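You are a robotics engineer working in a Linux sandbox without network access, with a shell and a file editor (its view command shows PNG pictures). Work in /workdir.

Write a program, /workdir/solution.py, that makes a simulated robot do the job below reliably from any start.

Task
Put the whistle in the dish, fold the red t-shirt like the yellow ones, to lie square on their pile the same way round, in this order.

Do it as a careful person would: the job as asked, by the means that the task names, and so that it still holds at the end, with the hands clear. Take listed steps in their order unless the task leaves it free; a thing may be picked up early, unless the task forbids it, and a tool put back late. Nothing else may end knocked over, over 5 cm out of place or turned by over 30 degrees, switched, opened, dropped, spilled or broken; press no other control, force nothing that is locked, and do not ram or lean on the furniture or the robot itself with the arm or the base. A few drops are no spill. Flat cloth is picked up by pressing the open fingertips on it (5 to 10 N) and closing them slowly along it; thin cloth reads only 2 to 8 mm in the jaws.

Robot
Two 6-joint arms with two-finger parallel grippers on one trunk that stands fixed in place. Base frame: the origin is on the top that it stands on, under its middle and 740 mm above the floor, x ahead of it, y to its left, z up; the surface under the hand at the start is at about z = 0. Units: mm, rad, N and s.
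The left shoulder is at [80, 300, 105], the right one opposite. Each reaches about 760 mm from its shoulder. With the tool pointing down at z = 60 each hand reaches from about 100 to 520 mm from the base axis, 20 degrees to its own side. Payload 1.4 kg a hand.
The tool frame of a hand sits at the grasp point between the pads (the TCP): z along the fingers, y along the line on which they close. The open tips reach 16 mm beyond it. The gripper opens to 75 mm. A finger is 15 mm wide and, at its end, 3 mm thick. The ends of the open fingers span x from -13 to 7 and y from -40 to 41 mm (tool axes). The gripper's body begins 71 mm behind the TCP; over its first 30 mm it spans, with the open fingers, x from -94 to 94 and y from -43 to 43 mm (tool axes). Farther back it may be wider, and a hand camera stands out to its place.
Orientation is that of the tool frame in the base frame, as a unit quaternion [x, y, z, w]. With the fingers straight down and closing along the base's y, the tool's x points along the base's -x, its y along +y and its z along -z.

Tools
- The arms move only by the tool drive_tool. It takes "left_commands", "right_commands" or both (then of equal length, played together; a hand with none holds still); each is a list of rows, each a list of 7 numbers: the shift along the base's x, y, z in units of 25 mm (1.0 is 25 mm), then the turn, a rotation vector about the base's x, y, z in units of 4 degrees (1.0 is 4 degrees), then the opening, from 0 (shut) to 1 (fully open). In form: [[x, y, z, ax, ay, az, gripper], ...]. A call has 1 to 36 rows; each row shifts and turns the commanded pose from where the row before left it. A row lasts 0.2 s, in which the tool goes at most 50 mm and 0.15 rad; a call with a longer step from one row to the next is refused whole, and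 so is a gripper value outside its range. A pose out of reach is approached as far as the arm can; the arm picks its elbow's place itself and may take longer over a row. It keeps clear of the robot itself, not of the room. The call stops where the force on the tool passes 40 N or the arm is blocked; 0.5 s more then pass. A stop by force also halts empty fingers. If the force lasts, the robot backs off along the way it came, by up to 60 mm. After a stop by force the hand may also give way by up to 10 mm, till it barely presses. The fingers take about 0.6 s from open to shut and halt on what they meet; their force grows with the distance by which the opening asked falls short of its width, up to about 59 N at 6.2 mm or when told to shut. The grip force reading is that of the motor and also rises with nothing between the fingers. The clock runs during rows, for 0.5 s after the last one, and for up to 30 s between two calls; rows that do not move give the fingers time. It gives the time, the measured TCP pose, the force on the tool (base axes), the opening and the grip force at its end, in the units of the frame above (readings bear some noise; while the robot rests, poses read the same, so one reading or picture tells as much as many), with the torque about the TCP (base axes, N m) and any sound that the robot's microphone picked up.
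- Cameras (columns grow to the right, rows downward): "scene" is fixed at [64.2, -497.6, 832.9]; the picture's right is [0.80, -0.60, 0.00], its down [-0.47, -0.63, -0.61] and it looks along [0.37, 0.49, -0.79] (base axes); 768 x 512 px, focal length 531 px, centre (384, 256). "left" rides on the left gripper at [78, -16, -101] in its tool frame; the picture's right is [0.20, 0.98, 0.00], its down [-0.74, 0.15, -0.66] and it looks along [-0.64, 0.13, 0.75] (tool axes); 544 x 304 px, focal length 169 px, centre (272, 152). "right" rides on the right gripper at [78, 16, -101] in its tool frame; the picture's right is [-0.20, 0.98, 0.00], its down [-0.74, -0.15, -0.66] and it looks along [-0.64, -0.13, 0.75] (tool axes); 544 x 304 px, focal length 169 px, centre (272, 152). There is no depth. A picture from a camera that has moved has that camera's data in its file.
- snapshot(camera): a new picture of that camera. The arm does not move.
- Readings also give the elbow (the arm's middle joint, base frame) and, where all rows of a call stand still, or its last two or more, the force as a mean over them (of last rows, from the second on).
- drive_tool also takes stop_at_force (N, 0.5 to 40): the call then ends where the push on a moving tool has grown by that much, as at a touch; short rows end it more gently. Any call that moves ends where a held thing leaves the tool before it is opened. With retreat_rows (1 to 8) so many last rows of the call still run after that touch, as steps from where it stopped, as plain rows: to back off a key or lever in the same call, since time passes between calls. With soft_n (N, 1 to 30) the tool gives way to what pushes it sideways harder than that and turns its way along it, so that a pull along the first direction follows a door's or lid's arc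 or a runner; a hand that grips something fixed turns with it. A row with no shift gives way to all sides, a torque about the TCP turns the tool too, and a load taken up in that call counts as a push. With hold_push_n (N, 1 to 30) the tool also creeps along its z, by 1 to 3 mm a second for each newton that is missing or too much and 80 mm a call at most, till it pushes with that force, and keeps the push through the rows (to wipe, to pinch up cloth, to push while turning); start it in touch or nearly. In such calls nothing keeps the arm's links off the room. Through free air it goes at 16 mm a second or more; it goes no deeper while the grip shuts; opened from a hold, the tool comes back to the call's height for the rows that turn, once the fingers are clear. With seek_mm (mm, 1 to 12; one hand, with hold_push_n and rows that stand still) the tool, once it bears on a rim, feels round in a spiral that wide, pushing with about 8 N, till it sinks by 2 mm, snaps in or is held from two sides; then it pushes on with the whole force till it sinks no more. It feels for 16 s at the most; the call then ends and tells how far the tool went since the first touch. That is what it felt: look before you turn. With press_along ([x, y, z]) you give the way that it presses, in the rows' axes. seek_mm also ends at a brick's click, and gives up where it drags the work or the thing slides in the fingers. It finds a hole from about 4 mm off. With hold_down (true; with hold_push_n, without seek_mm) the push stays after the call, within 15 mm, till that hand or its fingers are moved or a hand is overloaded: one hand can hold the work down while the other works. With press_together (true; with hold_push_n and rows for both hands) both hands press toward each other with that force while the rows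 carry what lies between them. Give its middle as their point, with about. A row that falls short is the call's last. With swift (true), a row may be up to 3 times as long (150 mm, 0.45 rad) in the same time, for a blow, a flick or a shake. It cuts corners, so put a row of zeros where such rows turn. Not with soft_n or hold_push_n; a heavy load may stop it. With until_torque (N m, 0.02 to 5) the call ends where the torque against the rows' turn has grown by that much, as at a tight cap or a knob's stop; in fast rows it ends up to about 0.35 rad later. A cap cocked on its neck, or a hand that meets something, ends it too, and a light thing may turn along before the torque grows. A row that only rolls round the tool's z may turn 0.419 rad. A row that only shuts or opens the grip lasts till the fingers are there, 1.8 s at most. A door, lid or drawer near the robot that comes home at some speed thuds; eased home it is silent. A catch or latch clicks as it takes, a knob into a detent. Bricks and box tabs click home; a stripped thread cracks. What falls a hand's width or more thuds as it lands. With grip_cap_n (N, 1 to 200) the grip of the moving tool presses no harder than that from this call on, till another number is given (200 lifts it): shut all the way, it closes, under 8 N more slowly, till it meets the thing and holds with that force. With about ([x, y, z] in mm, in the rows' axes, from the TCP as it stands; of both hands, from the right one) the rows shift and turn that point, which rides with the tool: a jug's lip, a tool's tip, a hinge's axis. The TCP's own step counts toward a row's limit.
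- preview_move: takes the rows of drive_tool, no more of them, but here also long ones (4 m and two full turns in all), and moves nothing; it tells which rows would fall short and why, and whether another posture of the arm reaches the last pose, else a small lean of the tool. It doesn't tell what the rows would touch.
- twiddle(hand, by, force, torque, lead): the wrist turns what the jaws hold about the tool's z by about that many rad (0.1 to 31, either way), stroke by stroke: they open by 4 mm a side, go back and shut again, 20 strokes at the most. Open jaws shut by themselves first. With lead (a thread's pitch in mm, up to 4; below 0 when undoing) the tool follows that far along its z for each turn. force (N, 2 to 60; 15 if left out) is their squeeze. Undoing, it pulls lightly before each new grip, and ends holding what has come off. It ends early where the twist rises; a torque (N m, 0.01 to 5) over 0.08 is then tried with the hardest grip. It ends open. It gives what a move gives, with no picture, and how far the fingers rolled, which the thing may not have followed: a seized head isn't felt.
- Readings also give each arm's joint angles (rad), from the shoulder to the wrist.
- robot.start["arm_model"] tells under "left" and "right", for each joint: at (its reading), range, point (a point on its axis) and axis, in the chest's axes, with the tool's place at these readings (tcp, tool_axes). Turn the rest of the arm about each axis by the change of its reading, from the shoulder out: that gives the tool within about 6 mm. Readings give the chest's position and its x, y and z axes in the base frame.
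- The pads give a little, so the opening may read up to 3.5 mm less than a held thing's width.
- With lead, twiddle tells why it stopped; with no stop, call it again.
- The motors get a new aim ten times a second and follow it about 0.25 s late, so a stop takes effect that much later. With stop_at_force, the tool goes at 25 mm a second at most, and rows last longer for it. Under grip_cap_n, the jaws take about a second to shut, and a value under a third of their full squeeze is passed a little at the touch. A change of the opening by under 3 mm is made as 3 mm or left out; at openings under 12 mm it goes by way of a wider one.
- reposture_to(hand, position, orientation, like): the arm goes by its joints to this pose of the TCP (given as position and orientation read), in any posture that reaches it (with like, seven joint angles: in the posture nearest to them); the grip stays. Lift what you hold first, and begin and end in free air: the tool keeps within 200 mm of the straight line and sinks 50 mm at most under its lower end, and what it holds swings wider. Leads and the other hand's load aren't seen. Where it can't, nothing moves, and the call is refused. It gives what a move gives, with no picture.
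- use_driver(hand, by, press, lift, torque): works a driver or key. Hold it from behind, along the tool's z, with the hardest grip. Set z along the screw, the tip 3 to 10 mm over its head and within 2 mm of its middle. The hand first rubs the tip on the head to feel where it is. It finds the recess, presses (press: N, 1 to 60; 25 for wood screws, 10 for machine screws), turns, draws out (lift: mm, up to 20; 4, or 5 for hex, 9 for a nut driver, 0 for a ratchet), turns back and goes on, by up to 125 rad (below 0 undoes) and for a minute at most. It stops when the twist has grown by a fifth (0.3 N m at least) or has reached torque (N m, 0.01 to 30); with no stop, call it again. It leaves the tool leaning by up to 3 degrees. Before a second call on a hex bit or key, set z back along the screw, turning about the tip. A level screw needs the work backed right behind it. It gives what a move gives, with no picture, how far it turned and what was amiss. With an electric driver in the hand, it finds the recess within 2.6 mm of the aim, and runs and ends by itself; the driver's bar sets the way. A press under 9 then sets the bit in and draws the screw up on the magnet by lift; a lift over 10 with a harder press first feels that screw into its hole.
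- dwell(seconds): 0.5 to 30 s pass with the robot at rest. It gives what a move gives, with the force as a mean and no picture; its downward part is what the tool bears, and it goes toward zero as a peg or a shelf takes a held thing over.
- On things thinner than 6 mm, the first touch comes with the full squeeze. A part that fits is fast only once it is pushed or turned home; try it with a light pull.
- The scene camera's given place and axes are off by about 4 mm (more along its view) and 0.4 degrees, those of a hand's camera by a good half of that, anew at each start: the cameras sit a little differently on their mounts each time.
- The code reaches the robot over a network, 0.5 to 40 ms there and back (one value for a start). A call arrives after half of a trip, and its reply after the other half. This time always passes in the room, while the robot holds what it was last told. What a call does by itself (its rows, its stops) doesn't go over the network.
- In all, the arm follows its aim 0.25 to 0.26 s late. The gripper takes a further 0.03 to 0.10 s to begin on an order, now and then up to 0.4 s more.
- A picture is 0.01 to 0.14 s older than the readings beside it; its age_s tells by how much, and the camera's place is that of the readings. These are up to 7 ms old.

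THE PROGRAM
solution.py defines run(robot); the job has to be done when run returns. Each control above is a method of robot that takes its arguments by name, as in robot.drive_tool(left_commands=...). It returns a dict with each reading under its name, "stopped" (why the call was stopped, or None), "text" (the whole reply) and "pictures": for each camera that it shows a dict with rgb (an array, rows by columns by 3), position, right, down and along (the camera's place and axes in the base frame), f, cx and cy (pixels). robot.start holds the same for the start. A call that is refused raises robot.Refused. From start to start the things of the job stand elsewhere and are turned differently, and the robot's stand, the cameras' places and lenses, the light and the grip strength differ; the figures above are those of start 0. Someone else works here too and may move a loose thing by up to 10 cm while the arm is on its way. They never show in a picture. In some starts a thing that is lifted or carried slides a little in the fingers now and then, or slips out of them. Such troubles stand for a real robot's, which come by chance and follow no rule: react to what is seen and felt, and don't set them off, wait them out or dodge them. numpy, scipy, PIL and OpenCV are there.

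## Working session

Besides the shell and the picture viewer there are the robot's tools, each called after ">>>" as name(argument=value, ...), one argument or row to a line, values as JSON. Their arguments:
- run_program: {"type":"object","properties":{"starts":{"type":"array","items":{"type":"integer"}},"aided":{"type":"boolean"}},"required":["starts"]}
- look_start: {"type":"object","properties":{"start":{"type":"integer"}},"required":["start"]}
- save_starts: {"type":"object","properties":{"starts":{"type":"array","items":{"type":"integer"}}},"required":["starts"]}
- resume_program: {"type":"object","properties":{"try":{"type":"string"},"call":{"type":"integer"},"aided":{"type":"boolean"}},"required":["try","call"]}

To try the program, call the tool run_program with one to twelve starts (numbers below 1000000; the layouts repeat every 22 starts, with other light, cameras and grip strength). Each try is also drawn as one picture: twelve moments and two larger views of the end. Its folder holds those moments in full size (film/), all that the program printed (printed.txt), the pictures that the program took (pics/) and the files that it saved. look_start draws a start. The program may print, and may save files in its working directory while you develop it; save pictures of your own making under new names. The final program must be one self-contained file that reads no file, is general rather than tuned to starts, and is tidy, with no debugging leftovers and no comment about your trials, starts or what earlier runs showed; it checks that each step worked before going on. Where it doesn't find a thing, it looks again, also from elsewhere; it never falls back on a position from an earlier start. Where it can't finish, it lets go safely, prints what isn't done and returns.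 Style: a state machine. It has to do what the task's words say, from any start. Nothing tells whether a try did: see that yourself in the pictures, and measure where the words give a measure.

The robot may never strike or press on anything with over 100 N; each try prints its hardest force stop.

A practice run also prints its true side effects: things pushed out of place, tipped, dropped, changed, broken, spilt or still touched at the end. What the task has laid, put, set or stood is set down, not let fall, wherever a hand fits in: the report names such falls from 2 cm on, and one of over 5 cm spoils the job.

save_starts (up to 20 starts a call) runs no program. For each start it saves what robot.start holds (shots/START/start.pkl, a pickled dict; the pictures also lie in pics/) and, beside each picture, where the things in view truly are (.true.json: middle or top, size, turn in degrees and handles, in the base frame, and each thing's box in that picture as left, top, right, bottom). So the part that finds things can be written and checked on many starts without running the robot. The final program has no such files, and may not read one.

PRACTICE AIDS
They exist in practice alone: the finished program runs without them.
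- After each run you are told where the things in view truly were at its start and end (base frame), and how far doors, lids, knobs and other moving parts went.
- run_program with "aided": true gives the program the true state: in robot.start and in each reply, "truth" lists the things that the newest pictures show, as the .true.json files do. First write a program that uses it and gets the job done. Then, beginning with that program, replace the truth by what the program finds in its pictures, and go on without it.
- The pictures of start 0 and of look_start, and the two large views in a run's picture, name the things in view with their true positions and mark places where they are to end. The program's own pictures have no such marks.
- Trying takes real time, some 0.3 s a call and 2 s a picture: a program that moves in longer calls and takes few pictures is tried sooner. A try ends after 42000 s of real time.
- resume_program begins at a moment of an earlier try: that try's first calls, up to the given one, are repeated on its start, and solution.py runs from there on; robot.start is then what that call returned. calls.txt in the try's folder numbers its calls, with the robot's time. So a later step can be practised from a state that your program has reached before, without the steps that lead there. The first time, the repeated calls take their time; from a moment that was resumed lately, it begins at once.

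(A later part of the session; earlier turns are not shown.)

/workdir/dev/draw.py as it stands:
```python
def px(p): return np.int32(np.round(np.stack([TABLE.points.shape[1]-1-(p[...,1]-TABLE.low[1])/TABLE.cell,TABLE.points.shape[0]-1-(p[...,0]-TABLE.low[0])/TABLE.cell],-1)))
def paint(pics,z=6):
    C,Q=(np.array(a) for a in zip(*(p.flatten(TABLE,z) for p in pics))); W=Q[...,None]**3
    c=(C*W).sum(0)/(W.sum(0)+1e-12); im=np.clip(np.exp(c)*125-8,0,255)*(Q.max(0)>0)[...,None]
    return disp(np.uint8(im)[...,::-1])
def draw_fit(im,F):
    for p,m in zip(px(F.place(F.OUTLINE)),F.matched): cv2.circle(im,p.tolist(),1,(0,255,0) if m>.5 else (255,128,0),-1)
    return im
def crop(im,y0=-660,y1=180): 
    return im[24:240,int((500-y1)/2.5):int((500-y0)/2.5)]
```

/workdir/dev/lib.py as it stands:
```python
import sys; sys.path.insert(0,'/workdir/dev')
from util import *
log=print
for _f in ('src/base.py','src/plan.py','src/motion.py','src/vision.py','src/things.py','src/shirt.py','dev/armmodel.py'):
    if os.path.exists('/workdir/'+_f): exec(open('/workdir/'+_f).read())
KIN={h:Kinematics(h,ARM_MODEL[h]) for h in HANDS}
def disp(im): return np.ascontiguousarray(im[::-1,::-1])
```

View /workdir/dev/m0.png

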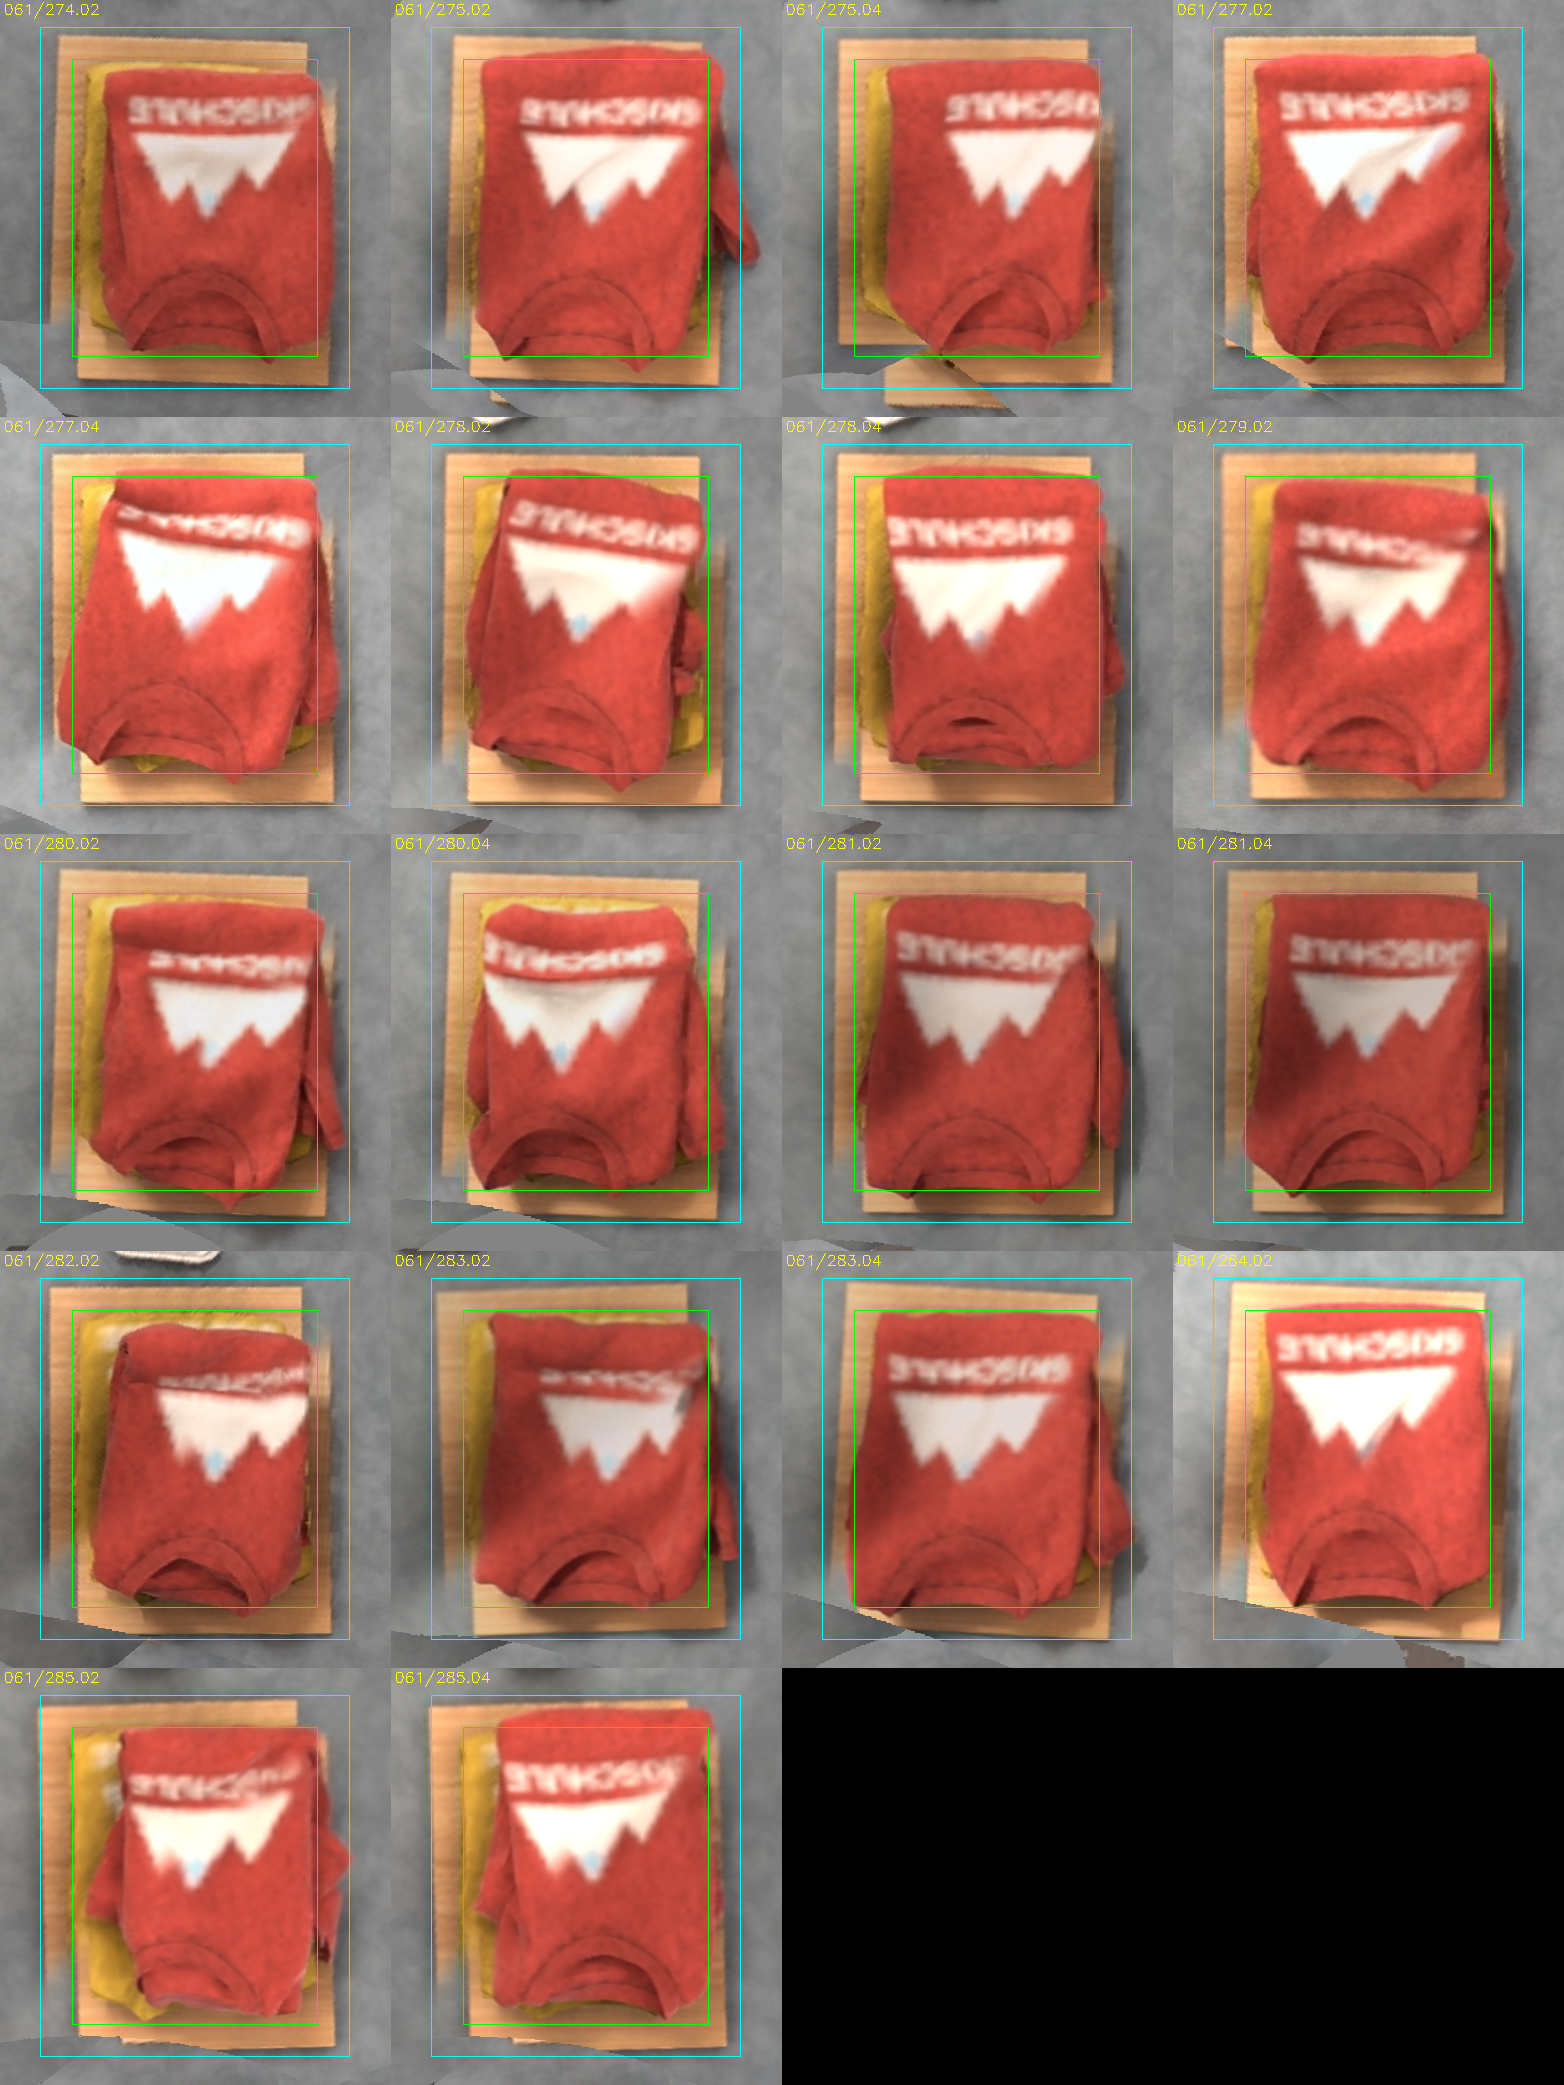

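```bash
cd /workdir; cat dev/skew.py | head -30; python3 dev/skew.py 057,061; for f in runs/061_start*/log.txt; do awk -v n=${f:14:3} '/STATE/{s=$2} s=="stack"&&/  aim /{printf "%s %s %s %s miss %s | ", n,$2,$3,$4,$6} s=="stack"&&/^\[[0-9]+\] w/{last=$0} /^stack/{n1=split(last,a," "); for(i=4;i<=n1;i++) if(a[i]~/^w[0-9]/) printf "%s ",a[i]; print $0}' $f; done
```

```text
import sys,glob,re,numpy as np
A=[]
for d in [d for r in sys.argv[1].split(',') for d in sorted(glob.glob(f'/workdir/runs/{r}_start*'))]:
    T=open(d+'/log.txt').read(); parts=T.split('STATE stack')
    for i,part in enumerate(parts[1:]):
        if 'ON PILE' not in part.split('STATE inspect')[0]: continue
        part=part.split('STATE inspect')[0]; L=part.split('\n')
        N0=np.array(eval(re.findall(r'neck:(\[.*?\])',parts[i])[-1]))
        bx=[float(v) for v in re.findall(r'squared <(.*?),(.*?) (.*?)d (.*?)x(.*?)>',parts[i])[-1]]
        yaw=np.radians(bx[2]); side=np.array([np.sin(yaw),-np.cos(yaw),0]); along=np.array([np.cos(yaw),np.sin(yaw),0])
        N=[np.array(eval(m)) for m in re.findall(r'neck:(\[.*?\])',part)]
        rt=re.findall(r'route (\[\[.*?\]\]) (\S+) <(.*?),(.*?) (.*?)d',part)[-1]; P=np.array(eval(rt[0])); py=np.radians(float(rt[4])); left=np.array([-np.sin(py),np.cos(py),0]); out=np.array([np.cos(py),np.sin(py),0]); pc=np.array([float(rt[2]),float(rt[3]),0])
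        S=[[np.array(eval(v)) for v in re.findall(r'(\[.*?\])',l)] for l in L if l.startswith('      l ')]
        k=[i for i,l in enumerate(L) if l.startswith('PEEK')]
        def meas(line,s): 
            p=[np.array(eval(v),float) for v in re.findall(r'\| . (\[.*?\])',line)]; return p[0]+16*s[1],p[1]+16*s[4]
        l,r=meas(L[k[0]-1],S[9]); l2,r2=meas(L[k[1]-1],S[-1])
        w=re.findall(r'\] w([\d.]+) g',L[k[0]-1])
        row=[(N0-np.array([bx[0],bx[1],0]))@side,(N0-P.mean(0))@side,(P[0]-P[1])@along,S[9][0][2]-S[9][3][2],l[2]-r[2],((l+r)/2-pc)@left,(N[0]-(l+r)/2)@left,(N[0]-pc)@left,(N[1]-pc)@left,((l2+r2)/2-pc)@left,(l2-r2)@out,bx[2],bx[0]]
        print(d[-12:],'N-box %4.0f N-grip %4.0f | gripline %4.0f cmd dz %4.0f meas dz %4.0f | hands lat %4.0f N-hands %4.0f N hang %4.0f N end %4.0f | end lat %4.0f end dx %4.0f | yaw %3.0f x %3.0f'%tuple(row),w)
        A.append([int(d[-12:-9])]+row)
A=np.array(A)
for r in sorted(set(A[:,0])): print(r,A[A[:,0]==r,1:].mean(0).round(),A[A[:,0]==r,1:].std(0).round())
np.save('/tmp/skew.npy',A)
057_start230 N-box    7 N-grip    2 | gripline  -13 cmd dz  -13 meas dz  -13 | hands lat   -5 N-hands    6 N hang    1 N end   14 | end lat    8 end dx  -11 | yaw  85 x 248 ['6.2', '5.1']
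057_start230 N-box   14 N-grip   10 | gripline  -12 cmd dz  -12 meas dz  -14 | hands lat   -5 N-hands   14 N hang    9 N end    2 | end lat    6 end dx  -18 | yaw  87 x 223 ['6.6', '5.1']
057_start231 N-box   11 N-grip    6 | gripline    0 cmd dz    0 meas dz    6 | hands lat  -17 N-hands   25 N hang    8 N end   -4 | end lat   -2 end dx   -4 | yaw  90 x 256 ['7.0', '7.3']
057_start232 N-box   -7 N-grip  -16 | gripline  -20 cmd dz  -20 meas dz  -21 | hands lat  -25 N-hands   19 N hang   -6 N end  -11 | end lat  -10 end dx  -21 | yaw  96 x 280 ['5.3', '4.0']
057_start232 N-box    4 N-grip   -4 | gripline   -7 cmd dz   -8 meas dz   -9 | hands lat  -19 N-hands   36 N hang   17 N end   -2 | end lat   -9 end dx   -9 | yaw  90 x 260 ['5.9', '6.9']
057_start233 N-box  -13 N-grip  -19 | gripline   -4 cmd dz   -3 meas dz   -4 | hands lat  -11 N-hands   -4 N hang  -14 N end   -8 | end lat    6 end dx    4 | yaw  87 x 266 ['5.7', '6.2']
057_start234 N-box  -19 N-grip  -24 | gripline    7 cmd dz    8 meas dz    7 | hands lat  -26 N-hands   18 N hang   -8 N end  -18 | end lat  -11 end dx   16 | yaw  75 x 245 ['4.8', '5.7']
057_start235 N-box   27 N-grip   21 | gripline    4 cmd dz    5 meas dz    8 | hands lat  -13 N-hands   21 N hang    8 N end   11 | end lat   -4 end dx    1 | yaw  82 x 241 ['3.0', '5.9']
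057_start236 N-box    6 N-grip   -0 | gripline   -7 cmd dz   -6 meas dz   -2 | hands lat  -24 N-hands   24 N hang    0 N end   -9 | end lat   -7 end dx   -6 | yaw  86 x 268 ['7.1', '5.4']
057_start237 N-box    9 N-grip    3 | gripline   -6 cmd dz   -7 meas dz   -1 | hands lat  -14 N-hands   15 N hang    2 N end    6 | end lat   -1 end dx  -11 | yaw  83 x 247 ['6.5', '7.5']
057_start238 N-box   12 N-grip    7 | gripline   -3 cmd dz   -3 meas dz   -7 | hands lat  -12 N-hands   28 N hang   17 N end   16 | end lat    1 end dx   -3 | yaw  85 x 257 ['6.7', '6.6']
057_start238 N-box    9 N-grip    4 | gripline  -13 cmd dz  -14 meas dz  -12 | hands lat   -8 N-hands   24 N hang   16 N end   11 | end lat    5 end dx  -12 | yaw  87 x 258 ['6.1', '5.1']
057_start239 N-box   14 N-grip    6 | gripline    4 cmd dz    3 meas dz    9 | hands lat  -26 N-hands   19 N hang   -7 N end   -1 | end lat  -14 end dx    6 | yaw  87 x 239 ['6.3', '6.7']
057_start240 N-box    5 N-grip   -3 | gripline   16 cmd dz   17 meas dz   18 | hands lat  -10 N-hands   37 N hang   27 N end   -6 | end lat    7 end dx    5 | yaw  93 x 240 ['4.1', '6.7']
057_start241 N-box    7 N-grip    2 | gripline   10 cmd dz   11 meas dz   10 | hands lat  -21 N-hands   29 N hang    8 N end    8 | end lat   -6 end dx    7 | yaw  81 x 250 ['7.0', '7.7']
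061_start274 N-box   11 N-grip    4 | gripline    3 cmd dz    2 meas dz    4 | hands lat  -23 N-hands    3 N hang  -21 N end  -13 | end lat  -14 end dx    3 | yaw  84 x 267 ['5.9', '7.0']
061_start275 N-box    9 N-grip    2 | gripline    6 cmd dz    6 meas dz    5 | hands lat   -9 N-hands   28 N hang   19 N end   29 | end lat    7 end dx    2 | yaw  85 x 275 ['6.7', '6.7']
061_start275 N-box    6 N-grip   -6 | gripline   10 cmd dz   10 meas dz   10 | hands lat   -7 N-hands    6 N hang   -1 N end   14 | end lat    8 end dx    7 | yaw  84 x 273 ['6.2', '7.0']
061_start277 N-box    7 N-grip   -1 | gripline    9 cmd dz    8 meas dz   11 | hands lat  -12 N-hands   12 N hang    1 N end   -7 | end lat   -2 end dx   13 | yaw  87 x 294 ['5.9', '7.8']
061_start277 N-box   10 N-grip   -2 | gripline    6 cmd dz    6 meas dz    9 | hands lat  -10 N-hands   31 N hang   21 N end   20 | end lat   -4 end dx   16 | yaw  87 x 294 ['6.0', '7.7']
061_start278 N-box   25 N-grip    7 | gripline    3 cmd dz    3 meas dz    4 | hands lat   -9 N-hands   28 N hang   19 N end   26 | end lat    1 end dx    8 | yaw  84 x 259 ['6.7', '7.0']
061_start278 N-box   21 N-grip    7 | gripline    3 cmd dz    2 meas dz    8 | hands lat   -9 N-hands   20 N hang   11 N end    2 | end lat    2 end dx    5 | yaw  89 x 295 ['5.1', '7.0']
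061_start279 N-box    3 N-grip   -1 | gripline    8 cmd dz    8 meas dz    8 | hands lat  -20 N-hands    7 N hang  -13 N end    1 | end lat  -12 end dx    3 | yaw  82 x 275 ['5.4', '6.9']
061_start280 N-box   21 N-grip    8 | gripline    0 cmd dz    1 meas dz   -0 | hands lat  -14 N-hands   34 N hang   19 N end   21 | end lat   -1 end dx    3 | yaw  86 x 294 ['6.1', '6.1']
061_start280 N-box   18 N-grip    5 | gripline   -6 cmd dz   -7 meas dz   -5 | hands lat  -13 N-hands   40 N hang   27 N end   29 | end lat    1 end dx   -4 | yaw  91 x 291 ['6.8', '6.8']
061_start281 N-box   16 N-grip    3 | gripline   10 cmd dz   10 meas dz    9 | hands lat  -15 N-hands   20 N hang    6 N end   11 | end lat   -2 end dx    2 | yaw  81 x 263 ['5.1', '7.9']
061_start281 N-box    8 N-grip   -1 | gripline    4 cmd dz    4 meas dz    7 | hands lat  -16 N-hands   23 N hang    7 N end   14 | end lat   -3 end dx   -2 | yaw  88 x 257 ['6.8', '7.7']
061_start282 N-box    7 N-grip   -5 | gripline    7 cmd dz    6 meas dz    9 | hands lat  -16 N-hands   25 N hang    9 N end   17 | end lat   -2 end dx    4 | yaw  87 x 307 ['5.0', '7.0']
061_start283 N-box   13 N-grip    3 | gripline   10 cmd dz   11 meas dz   14 | hands lat  -20 N-hands   29 N hang    9 N end    5 | end lat   -9 end dx    5 | yaw  85 x 292 ['7.0', '6.8']
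061_start283 N-box   12 N-grip    3 | gripline    1 cmd dz    1 meas dz    4 | hands lat  -18 N-hands   31 N hang   13 N end   16 | end lat   -6 end dx   -2 | yaw  90 x 298 ['6.0', '7.0']
061_start284 N-box   13 N-grip    1 | gripline   -3 cmd dz   -3 meas dz   -2 | hands lat  -15 N-hands   29 N hang   14 N end    8 | end lat    3 end dx   -8 | yaw  92 x 291 ['6.3', '7.3']
061_start285 N-box   26 N-grip   10 | gripline    1 cmd dz    0 meas dz    4 | hands lat  -41 N-hands   22 N hang  -19 N end  -19 | end lat  -28 end dx   -1 | yaw  86 x 276 ['6.5', '7.0']
061_start285 N-box    8 N-grip   -4 | gripline    6 cmd dz    6 meas dz    7 | hands lat  -42 N-hands   19 N hang  -23 N end  -20 | end lat  -27 end dx    7 | yaw  89 x 294 ['6.5', '7.0']
57.0 [  6.  -0.  -3.  -3.  -2. -16.  21.   5.   1.  -2.  -4.  86. 252.] [11. 11. 10. 10. 11.  7. 10. 11. 10.  7. 10.  5. 14.]
61.0 [ 13.   2.   4.   4.   6. -17.  23.   5.   9.  -5.   3.  86. 283.] [ 7.  5.  4.  5.  5. 10. 10. 15. 15. 10.  6.  3. 15.]
274 left [-2,2,4] [-0,0,1] miss [0,0,0] | 274 right [-0,1,8] [-2,0,-1] miss [4,-9,0] | w6.6 w7.3 stack 2.23 0.74
274 left [-2,1,4] [-0,0,1] miss [0,0,0] | 274 right [-0,1,8] [-2,0,-1] miss [3,-8,0] | w6.3 w8.0 stack 2.31 1.93
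275 left [-0,-1,2] [1,1,-3] miss [1,-5,0] | 275 right [-1,0,2] [1,-1,-1] miss [-0,-13,0] | w7.0 w7.6 stack 0.70 0
275 left [-1,0,2] [0,1,-3] miss [2,-10,0] | 275 right [-1,-0,3] [1,-0,-1] miss [10,-15,0] | w6.7 w7.6 stack 0.70 0
277 left [2,0,1] [3,0,-3] miss [1,-5,0] | 277 right [-0,1,1] [-2,-1,1] miss [3,-25,0] | w6.2 w8.0 stack 1.40 0
277 left [1,-0,2] [3,-0,-3] miss [1,-5,0] | 277 right [-0,1,1] [-2,-1,1] miss [11,-25,0] | w6.3 w8.3 stack 1.42 0
278 left [-2,3,1] [1,0,-0] miss [0,-2,0] | 278 right [-1,1,7] [-1,1,-1] miss [25,2,0] | w7.0 w7.7 stack 2.02 1.67
278 left [-1,1,1] [1,0,-0] miss [1,-2,0] | 278 right [-1,0,8] [-2,1,-1] miss [16,-3,0] | w8.6 w7.4 stack 0.82 0
279 left [2,1,-3] [3,2,-0] miss [-0,2,0] | 279 right [-0,-1,2] [4,-0,-4] miss [-1,1,0] | w5.6 w7.4 stack 1.03 0.03
280 left [-2,-0,8] [-0,-1,-1] miss [0,0,0] | 280 right [1,-0,4] [-2,-0,2] miss [14,-5,0] | w6.5 w6.1 stack 1.06 0.11
280 left [-2,-0,8] [0,-0,-1] miss [0,0,0] | 280 right [1,-0,4] [-1,-0,2] miss [15,-8,0] | w6.8 w7.2 stack 0.62 0.06
281 left [-0,1,4] [1,0,-1] miss [0,0,0] | 281 right [-0,-1,5] [1,-2,1] miss [15,-3,0] | w5.5 w8.8 stack 1.18 0.48
281 left [-1,1,4] [1,0,-1] miss [0,0,0] | 281 right [-0,-1,5] [1,-2,1] miss [8,-3,0] | w7.5 w7.9 stack 1.78 1.06
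282 left [-2,1,7] [2,-0,2] miss [3,-12,0] | 282 right [-0,-0,2] [-0,-1,-0] miss [8,-25,0] | w6.4 w7.3 stack 0.97 0.10
283 left [-0,0,6] [0,1,-2] miss [1,-7,0] | 283 right [0,-1,2] [0,-2,-0] miss [5,-18,0] | w7.8 w7.0 stack 0.88 0.20
283 left [-1,0,6] [0,1,-2] miss [2,-7,0] | 283 right [0,-1,2] [0,-2,-0] miss [7,-14,0] | w6.8 w7.8 stack 0.55 0.43
284 left [-1,-0,-7] [1,2,2] miss [-1,2,0] | 284 right [0,0,3] [-0,0,-3] miss [16,1,0] | w6.3 w7.6 stack 0.48 0.03
284 left [-2,0,-6] [0,2,2] miss [0,0,0] | 284 right [0,-0,3] [-1,0,-3] miss [25,2,0] | w8.2 w7.6 stack 1.87 1.75
285 left [0,1,-2] [1,1,-1] miss [3,-12,0] | 285 right [0,-0,1] [-1,-0,1] miss [18,-16,0] | w6.8 w7.3 stack 0.60 0.07
285 left [0,1,-2] [1,1,-1] miss [2,-7,0] | 285 right [0,0,-1] [-1,-0,2] miss [12,-21,0] | w6.9 w7.3 stack 0.55 0.06
```

```bash
cd /workdir; cat dev/pk.py; python3 dev/pk.py 061 half
```

```text
"""pk.py RUN[,RUN] step: top views after a step, with the grasp points of the next"""
exec(open('/workdir/dev/lib.py').read()); exec(open('/workdir/dev/draw.py').read())
import re
ims=[]; S=float(os.environ.get('SC',1.3)); step=sys.argv[2]; H=dict(half=(150,130)).get(step,(240,120))
for d in [d for r in sys.argv[1].split(',') for d in sorted(glob.glob(f'/workdir/runs/{r}_start*'))]:
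    if sys.argv[3:] and d[-3:] not in sys.argv[3:]: continue
    T=open(d+'/log.txt').read()
    for f in sorted(glob.glob(d+'/look_*.pkl')):
        n=int(f[-6:-4])
        if not re.search(rf'LOOK {n} call \d+ \[{step}',T): continue
        D=pickle.load(open(f,'rb')); after=T.split(f'LOOK {n} call')[1].split('LOOK')[0]
        b=re.findall(r'squared <(.*?),(.*?) (.*?)d (.*?)x(.*?)>',after)
        if not b: continue
        b=[float(v) for v in b[0]]; c=vec(b[0],b[1],0)
        g=Grid((-H[1],-H[0]),(H[1],H[0]),1/S); P=g.points+c
        ij=(P[...,:2]-TABLE.points[0,0,:2])/2.5
        im=cv2.remap(D['im'],np.float32(ij[...,1]),np.float32(ij[...,0]),cv2.INTER_CUBIC)[::-1,::-1].copy()
        px=lambda p:(int((H[0]-(p[1]-c[1]))*S),int((H[1]-(p[0]-c[0]))*S))
        for m in re.findall(r'(?:route|turn) (\[\[.*?\]\])',after)[-1:]:
            for p in eval(m): cv2.circle(im,px(p),5,(0,255,0),1)
        s=[t for t in D['truth'] or [] if t['name']=='red t-shirt']
        for t in s:
            cv2.circle(im,px(t['neck']),3,(255,255,255),-1)
            for p in t['own_corners']: cv2.circle(im,px(p),3,(0,0,255),-1)
        post=after.split('\nstack ')[-1]; w=re.findall(r'\] w([\d.]+) g',post.split('PEEK')[0].strip().split('\n')[-1])
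        cv2.putText(im,f"{d[-12:-9]}/{d[-3:]}.{n} {' '.join(w)}",(3,14),0,.5,(255,255,0),1); ims.append(im[...,::-1])
montage(ims,int(os.environ.get('COLS',4)),'/workdir/dev/m0.png')
```

View /workdir/dev/m0.png

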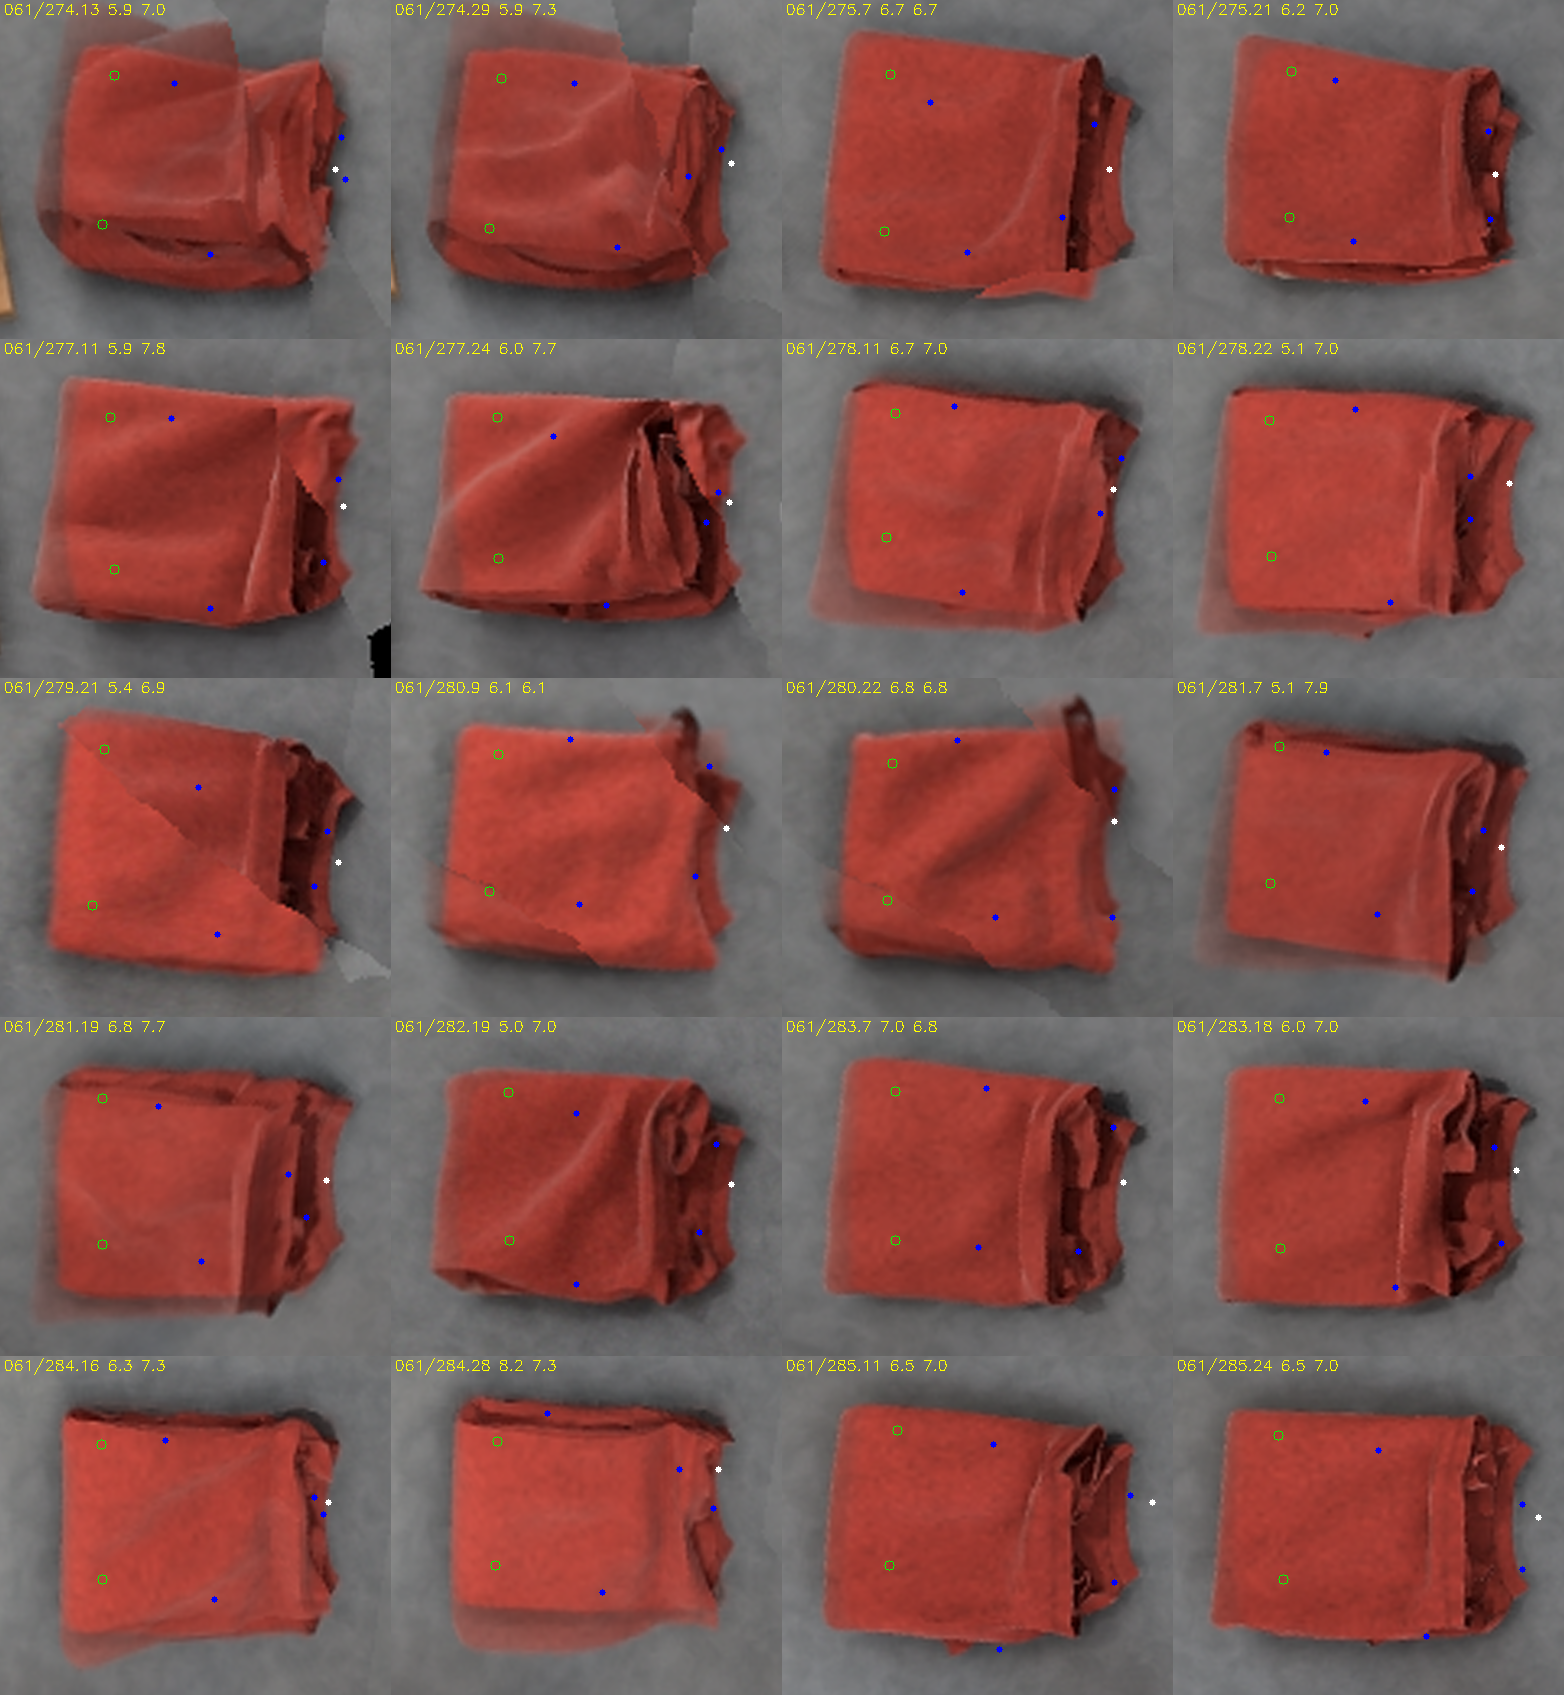

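```bash
cd /workdir; awk '/def first_fold/{f=1} f{print} /def check_pile/{exit}' dev/old/src_057/job.py; grep -n "first side\"," dev/old/src_057/job.py src/job.py | head; python3 dev/over.py 057
```

```text
    def first_fold(self):
        """A point of the folded edge, the direction across the shirt, and how far in the collar's middle and the hem's corner lie."""
        fit = self.fit
        near = [self.cloth.extreme(-fit.rotation[:, 0], fit.place(vec(-FOLD_U, y, 0)), 60) for y in (-340, -50)]
        across = np.cross(unit(near[1] - near[0]), UP)
        return near[0], across, *((fit.place(np.array([(0, -412, 0), (150, 0, 0)])) - near[0]) @ across)

    def half_folded(self):
        if self.fit.shape is not SIDEWAYS or self.cloth.face_up:
            return False
        collar, hem = self.first_fold()[2:]
        log("first fold: collar", collar, "hem", hem, self.cloth.area)
        return self.fit.score > 0.62 and abs(collar - FOLD_U) < 22 and abs(hem - 146 - FOLD_U) < 32

    def squared(self, length, tolerance, widest):
        """Whether the shirt is a tidy rectangle of this length and of the pile's width."""
        box = self.cloth.box(np.pi / 2)
        log("squared", box, self.cloth.excess(box), self.cloth.cover(box))
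        return (abs(2 * box.half[0] - length) < tolerance and 152 < 2 * box.half[1] < widest
                and self.cloth.excess(box).max() < 24 and self.cloth.cover(box) > 0.9)

    def dragged(self, drag):
        """How far the shirt's trailing end has truly come in a drag by about so much."""
        view, way = View([self.eyes.picture("scene")], 6), unit(drag)
        tail = (self.cloth.depth > -45) & ((TABLE.points - self.cloth.extreme(-way)) @ way < 70)
        moved = self.cloth.shift_in(view, TABLE.points[tail] + drag, drag, MISSES)
        log("dragged", drag, moved - drag)
        return moved

    def turn_over(self, spots, goals, drag=0 * X):
        """Carry two spots of an edge in an arc to their goals, like the page of a book; drag the shirt first."""
        onward = unit(sum(goals[h] - s.point for h, s in spots.items()) * vec(1, 1, 0))
        spans = {h: (goals[h] - s.point) @ onward for h, s in spots.items()}

        def stop(grasps, angle, shift):
            share = np.interp(angle, (0.6, 2.6), (0, 1))
            return self.stop({h: goals[h] + shift - span * onward * (1 + np.cos(angle)) / 2
                              + min(0.45 * span, 150) * np.sin(angle) * UP for h, span in spans.items()},
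                             {h: g.azimuth + share * flip_roll(g.bearing, onward) for h, g in grasps.items()},
                             dict.fromkeys(HANDS, 0.85 * share * np.cross(UP, onward)))

        def route(grasps, moved):
            pull, steps = drag + 16 * unit(drag), int(np.ceil(norm(drag) / 45))
            places = [(0.6, min(k / steps, 1) * pull) for k in range(steps + 2)] if steps else [(0.6, drag)]
            places += [(0.6 + (np.pi - 0.6) * s, pull + (moved - pull) * s) for s in np.linspace(0, 1, 9)[1:]]
            return self.plan.track({h: g.pose for h, g in grasps.items()}, [stop(grasps, *place) for place in places])

        later = ({h: p + drag for h, p in goals.items()}, 0.0, onward)
        self.rehearse(route(self.plan_grasps(spots, *later)[0], drag)[-1])
        grasps, cost = self.plan_grasps(spots, *later)
        self.grasp(grasps)
        stops = route(grasps, drag)
        log("turn", [s.point.round() for s in spots.values()], goals, drag, cost, self.plan.risk(stops))
        poses([{h: g.pose for h, g in grasps.items()}] + stops)
        self.lift(stops[:-8] if drag.any() else stops, (35, 0.2))
        if drag.any():
            stops = route(grasps, self.dragged(drag))
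            peek(self)
            self.arms.move(*stops[-8:], pace=(35, 0.2), by_joints=True)
            self.arms.check_hold(HANDS)
        self.arms.arrive(stops[-1])
        peek(self)
        self.arms.release(HANDS, brushes=dict.fromkeys(HANDS, onward))

    def fold_second_side(self):
        """Turn the far side over, a little farther at the hem than at the sleeve, which keeps it shut later on."""
        edge, across, collar, hem = self.first_fold()
        spots = pair(self.hem_corner(), self.spot(self.cloth.nearest_edge(self.fit.place(vec(236, -291, 0))),
                                                  self.fit.rotation @ heading(np.pi + 0.3), 23, play=0.3, tilt=0.15))
        pleats = np.clip(collar + 214 - (spots["right"].point - edge) @ across, 0, 20)
        widths = pair(np.clip(hem - 78, 142, 156), np.clip(2 * collar - 8, 159, 165) - pleats / 2)
        log("second: d", [(s.point - edge) @ across for s in spots.values()], "collar", collar, "hem", hem)
        left, right = (s.point + (widths[h] - (s.point - edge) @ across) * across for h, s in spots.items())
        self.turn_over(spots, {h: mirrored(s.point, left, np.cross(unit(left - right), UP)) + 15 * UP for h, s in spots.items()})
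        return self.did("second side")

    def fold_in_half(self):
        """Draw the strip by its hem to where both hands have room, and lay the hem on the shoulders."""
        box = self.cloth.box(np.pi / 2)
        along, sides = heading(box.yaw), pair(heading(box.yaw - np.pi / 2), heading(box.yaw + np.pi / 2))
        depth = 26 + 3 * self.failures
        spots = {h: Spot(self.cloth.inside_corner(along, side, depth, 22), box.yaw + np.pi + 0.1, 0.25, depth + 21.0,
                         (0.17, 0.08, 0), -0.25 * side * (h == "right")) for h, side in sides.items()}
        half = norm(spots["left"].point - spots["right"].point) / 2 + 3
        middle = box.centre - (box.half[0] - depth - 18) * along + 4 * sides["left"] + 20 * UP
        goals = {h: middle + half * side for h, side in sides.items()}
        distance = max(min(self.pile.corners()[:, 1].min() - 52, 24) - box.centre[1], 0)
        ahead = np.clip(290 - box.centre[0] - distance * along[0], 0, 0.14 * distance)
        self.turn_over(spots, goals, distance * along + ahead * X)
        return self.did("half")

    def stack_route(self, box, grasps, points):
        """Stops for the hands that hold the folded shirt at these points: nine up and over to the pile, the rest down on it."""
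        pile, along, out = self.pile, heading(box.yaw), heading(self.pile.yaw)
        start, collar = sum(points.values()) / 2, box.local(self.cloth.collar(box))
        offsets = {h: 1.03 * (p - start) for h, p in points.items()}
        hang, swing = box.local(start)[0] - collar[0], wrap(pile.yaw + np.pi - box.yaw)
        edge = pile.centre - FOLDED_HALF[0] * out + 0.3 * collar[1] * np.cross(UP, out) + pile.top * UP

        def frame(swung, flipped):
            return turn(swing * swung * UP) @ turn(np.pi * flipped * np.cross(along, UP))

        def upright(z):
            """The place at this height over the pile that is nearest to its rear edge and within the left hand's reach."""
            place = edge - 12 * np.cross(UP, out) + z * UP
            tip = self.reading("left", place + frame(1, 0.5) @ offsets["left"])
            return place + out * ((self.plan.within_reach("left", tip - 8 * out, 3) - tip) @ out - 4)

        def stop(centre, swung, flipped):
            ridges = {h: heading(g.bearing + np.pi / 2) for h, g in grasps.items()}
            return (self.stop({h: centre + frame(swung, flipped) @ offset for h, offset in offsets.items()},
                              {h: g.azimuth + swing * swung + flip_roll(g.bearing, -along) * flipped for h, g in grasps.items()},
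                              dict.fromkeys(HANDS, 1.4 * np.cross(UP, out) * max(flipped - 0.5, 0)), 3),
                    {h: (ridges[h] @ g.pose.axes, frame(swung, flipped) @ ridges[h]) for h, g in grasps.items()})

        top, over, touch = start - 0.6 * hang * along + (hang + 90) * UP, upright(hang + 52), upright(hang - 2)
        end = edge + (96 + hang / 2) * out + 23 * UP
        places = [(start + (top - start) * vec(s * s, s * s, s), 0, s / 2) for s in (0.2, 0.45, 0.7, 1)]
        places += [(top + (over - top) * s, min(1.25 * s, 1), 0.5) for s in (0.2, 0.4, 0.6, 0.8, 1)]
        places += [(touch + (end - touch) * vec(s, s, s ** 1.25), 1, 0.5 + s / 2) for s in np.linspace(0, 1, 7)]
        log("route", list(points.values()), hang, pile, end)
        return self.plan.track({h: g.pose for h, g in grasps.items()}, *zip(*(stop(*place) for place in places)))

    def stack(self):
        """Lift the folded shirt by its fold, set its collar on that of the pile and lay it down from there."""
        arms, box, depth = self.arms, self.cloth.box(np.pi / 2), 32 + 4 * self.failures
        pile = self.pile = self.search(find_pile, self.table(), keep(self, self.look_at_pile()))
        along, side, out, inward = heading(box.yaw), heading(box.yaw - np.pi / 2), heading(pile.yaw), box.yaw + np.pi + 0.17
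        points = {h: self.cloth.rim(box.centre + aside * side, along) + depth * heading(inward) for h, aside in pair(60, -60).items()}
        spots = {h: Spot(points[h], inward, 0.15, depth + 22.0, (0.28, 0.2), lean * side) for h, lean in pair(-0.25, 0.45).items()}
        later = ({h: pile.centre + 75 * out + aside * np.cross(UP, out) for h, aside in pair(60, -60).items()},
                 wrap(pile.yaw + np.pi - box.yaw), -along)
        self.rehearse(self.stack_route(box, self.plan_grasps(spots, *later)[0], points)[-1])
        grasps, cost = self.plan_grasps(spots, *later)
        points = {h: points[h] + offset for h, offset in self.grasp(grasps).items()}
        if min(map(arms.width, HANDS)) < 3.8 and self.failures < 2:
            raise Stuck("a hand does not hold all layers")
        stops = self.stack_route(box, grasps, points)
        log("stack", cost, self.plan.risk(stops))
        poses([{h: g.pose for h, g in grasps.items()}] + stops)
        self.lift(stops[:9], (35, 0.2))
        arms.arrive(stops[8])
        peek(self)
        arms.play(arms.through(stops[9:], pace=(28, 0.2), by_joints=True), slack=80)
        arms.check_hold(HANDS)
        arms.arrive(stops[-1])
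        peek(self)
        arms.release(HANDS, brushes=dict.fromkeys(HANDS, out))
        self.did("stack")
        return "check_pile"

    def check_pile(self):
dev/old/src_057/job.py:240:            if self.cloth.hidden > (0.02 if last in ("first side", "second side", "half") else 0.08):
dev/old/src_057/job.py:255:        if last in ("first side", "second side") and self.squared(425, 30, 203):
dev/old/src_057/job.py:294:            yield Lay("first side", pair(hem, shoulder), (hem.point - shoulder.point) @ fit.rotation[:, 1] + 2, 340, 132)
src/job.py:260:            if self.cloth.hidden > (0.02 if last in ("first side", "second side", "half") else 0.08):
src/job.py:277:        if last in ("first side", "second side") and self.squared(425, 30, 203):
src/job.py:314:            yield Lay("first side", pair(hem, shoulder), (hem.point - shoulder.point) @ fit.rotation[:, 1] + 2, 340, 132)
057/230.02 edges [  3.  10. -17.  24.] size [243. 189.] box [227. 179.] out [ 1. 15.  5.  5.] yaw 3 fill 0.87 print [37. 10.] edges 1.02 collar 0.94 cr 0.025
057/230.04 edges [ 0. 16. -8. 20.] size [239. 194.] box [233. 183.] out [1. 5. 7. 4.] yaw 5 fill 0.89 print [41. -1.] edges 0.83 turn 0.57 cr 0.032
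057/231.05 edges [ 22. -21. -21.   4.] size [224. 169.] box [211. 159.] out [ 2. 12.  4.  6.] yaw 4 fill 0.88 print [37.  8.] size 1.20 edges 0.92 cr 0.024
057/232.02 edges [ -8.  10. -12.  26.] size [230. 202.] box [219. 187.] out [ 4.  7.  5. 10.] yaw 0 fill 0.82 print [36. -8.] creases 1.38 edges 1.08 cr 0.103
057/232.04 edges [-2. -2. -9.  9.] size [224. 184.] box [208. 174.] out [ 1. 15.  4.  6.] yaw -1 fill 0.87 print [42. -4.] creases 0.94 size 0.85 cr 0.071
057/233.02 edges [-8. 16. 10. 11.] size [242. 207.] box [227. 191.] out [ 5. 10.  8.  8.] yaw 3 fill 0.84 print [ 41. -13.] size 0.80 squareness 0.72 cr 0.031
057/234.02 edges [ 12. -12.  -1.   7.] size [230. 195.] box [216. 176.] out [ 5.  9. 14.  4.] yaw 5 fill 0.83 print [ 29. -18.] creases 1.44 outline 0.95 cr 0.108
057/235.02 edges [-9. 21.  8.  9.] size [243. 204.] box [227. 184.] out [ 3. 13.  8. 12.] yaw -2 fill 0.80 print [37.  2.] squareness 0.89 edges 0.88 cr 0.027
057/236.02 edges [11. 10.  8. 21.] size [247. 216.] box [239. 199.] out [2. 7. 8. 9.] yaw 1 fill 0.86 print [39.  7.] size 1.15 edges 0.85 cr 0.035
057/237.02 edges [19. -3.  1. 16.] size [250. 200.] box [235. 183.] out [ 2. 13. 10.  6.] yaw -4 fill 0.83 print [41.  1.] size 0.90 edges 0.78 cr 0.026
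057/238.02 edges [-5.  5. -0. 15.] size [227. 202.] box [216. 172.] out [ 2.  9. 17. 14.] yaw 0 fill 0.82 print [46. -2.] outline 1.12 squareness 0.84 cr 0.038
057/238.04 edges [-8. 12.  8.  8.] size [240. 204.] box [223. 182.] out [ 6. 11. 12. 10.] yaw -4 fill 0.82 print [43.  0.] squareness 0.84 outline 0.79 cr 0.039
057/239.03 edges [ 5. 11. -4. 11.] size [245. 195.] box [232. 178.] out [ 4.  9.  4. 13.] yaw -3 fill 0.85 print [40. -8.] outline 0.87 creases 0.86 cr 0.065
057/240.03 edges [15.  5.  1. -6.] size [245. 179.] box [226. 172.] out [ 3. 15.  4.  3.] yaw 5 fill 0.87 print [36. -2.] outline 0.86 collar 0.83 cr 0.034
057/241.02 edges [ 4. -2. -4.  1.] size [236. 183.] box [219. 174.] out [ 5. 12.  1.  8.] yaw -3 fill 0.84 print [ 38. -24.] collar 1.04 creases 0.81 cr 0.061
```

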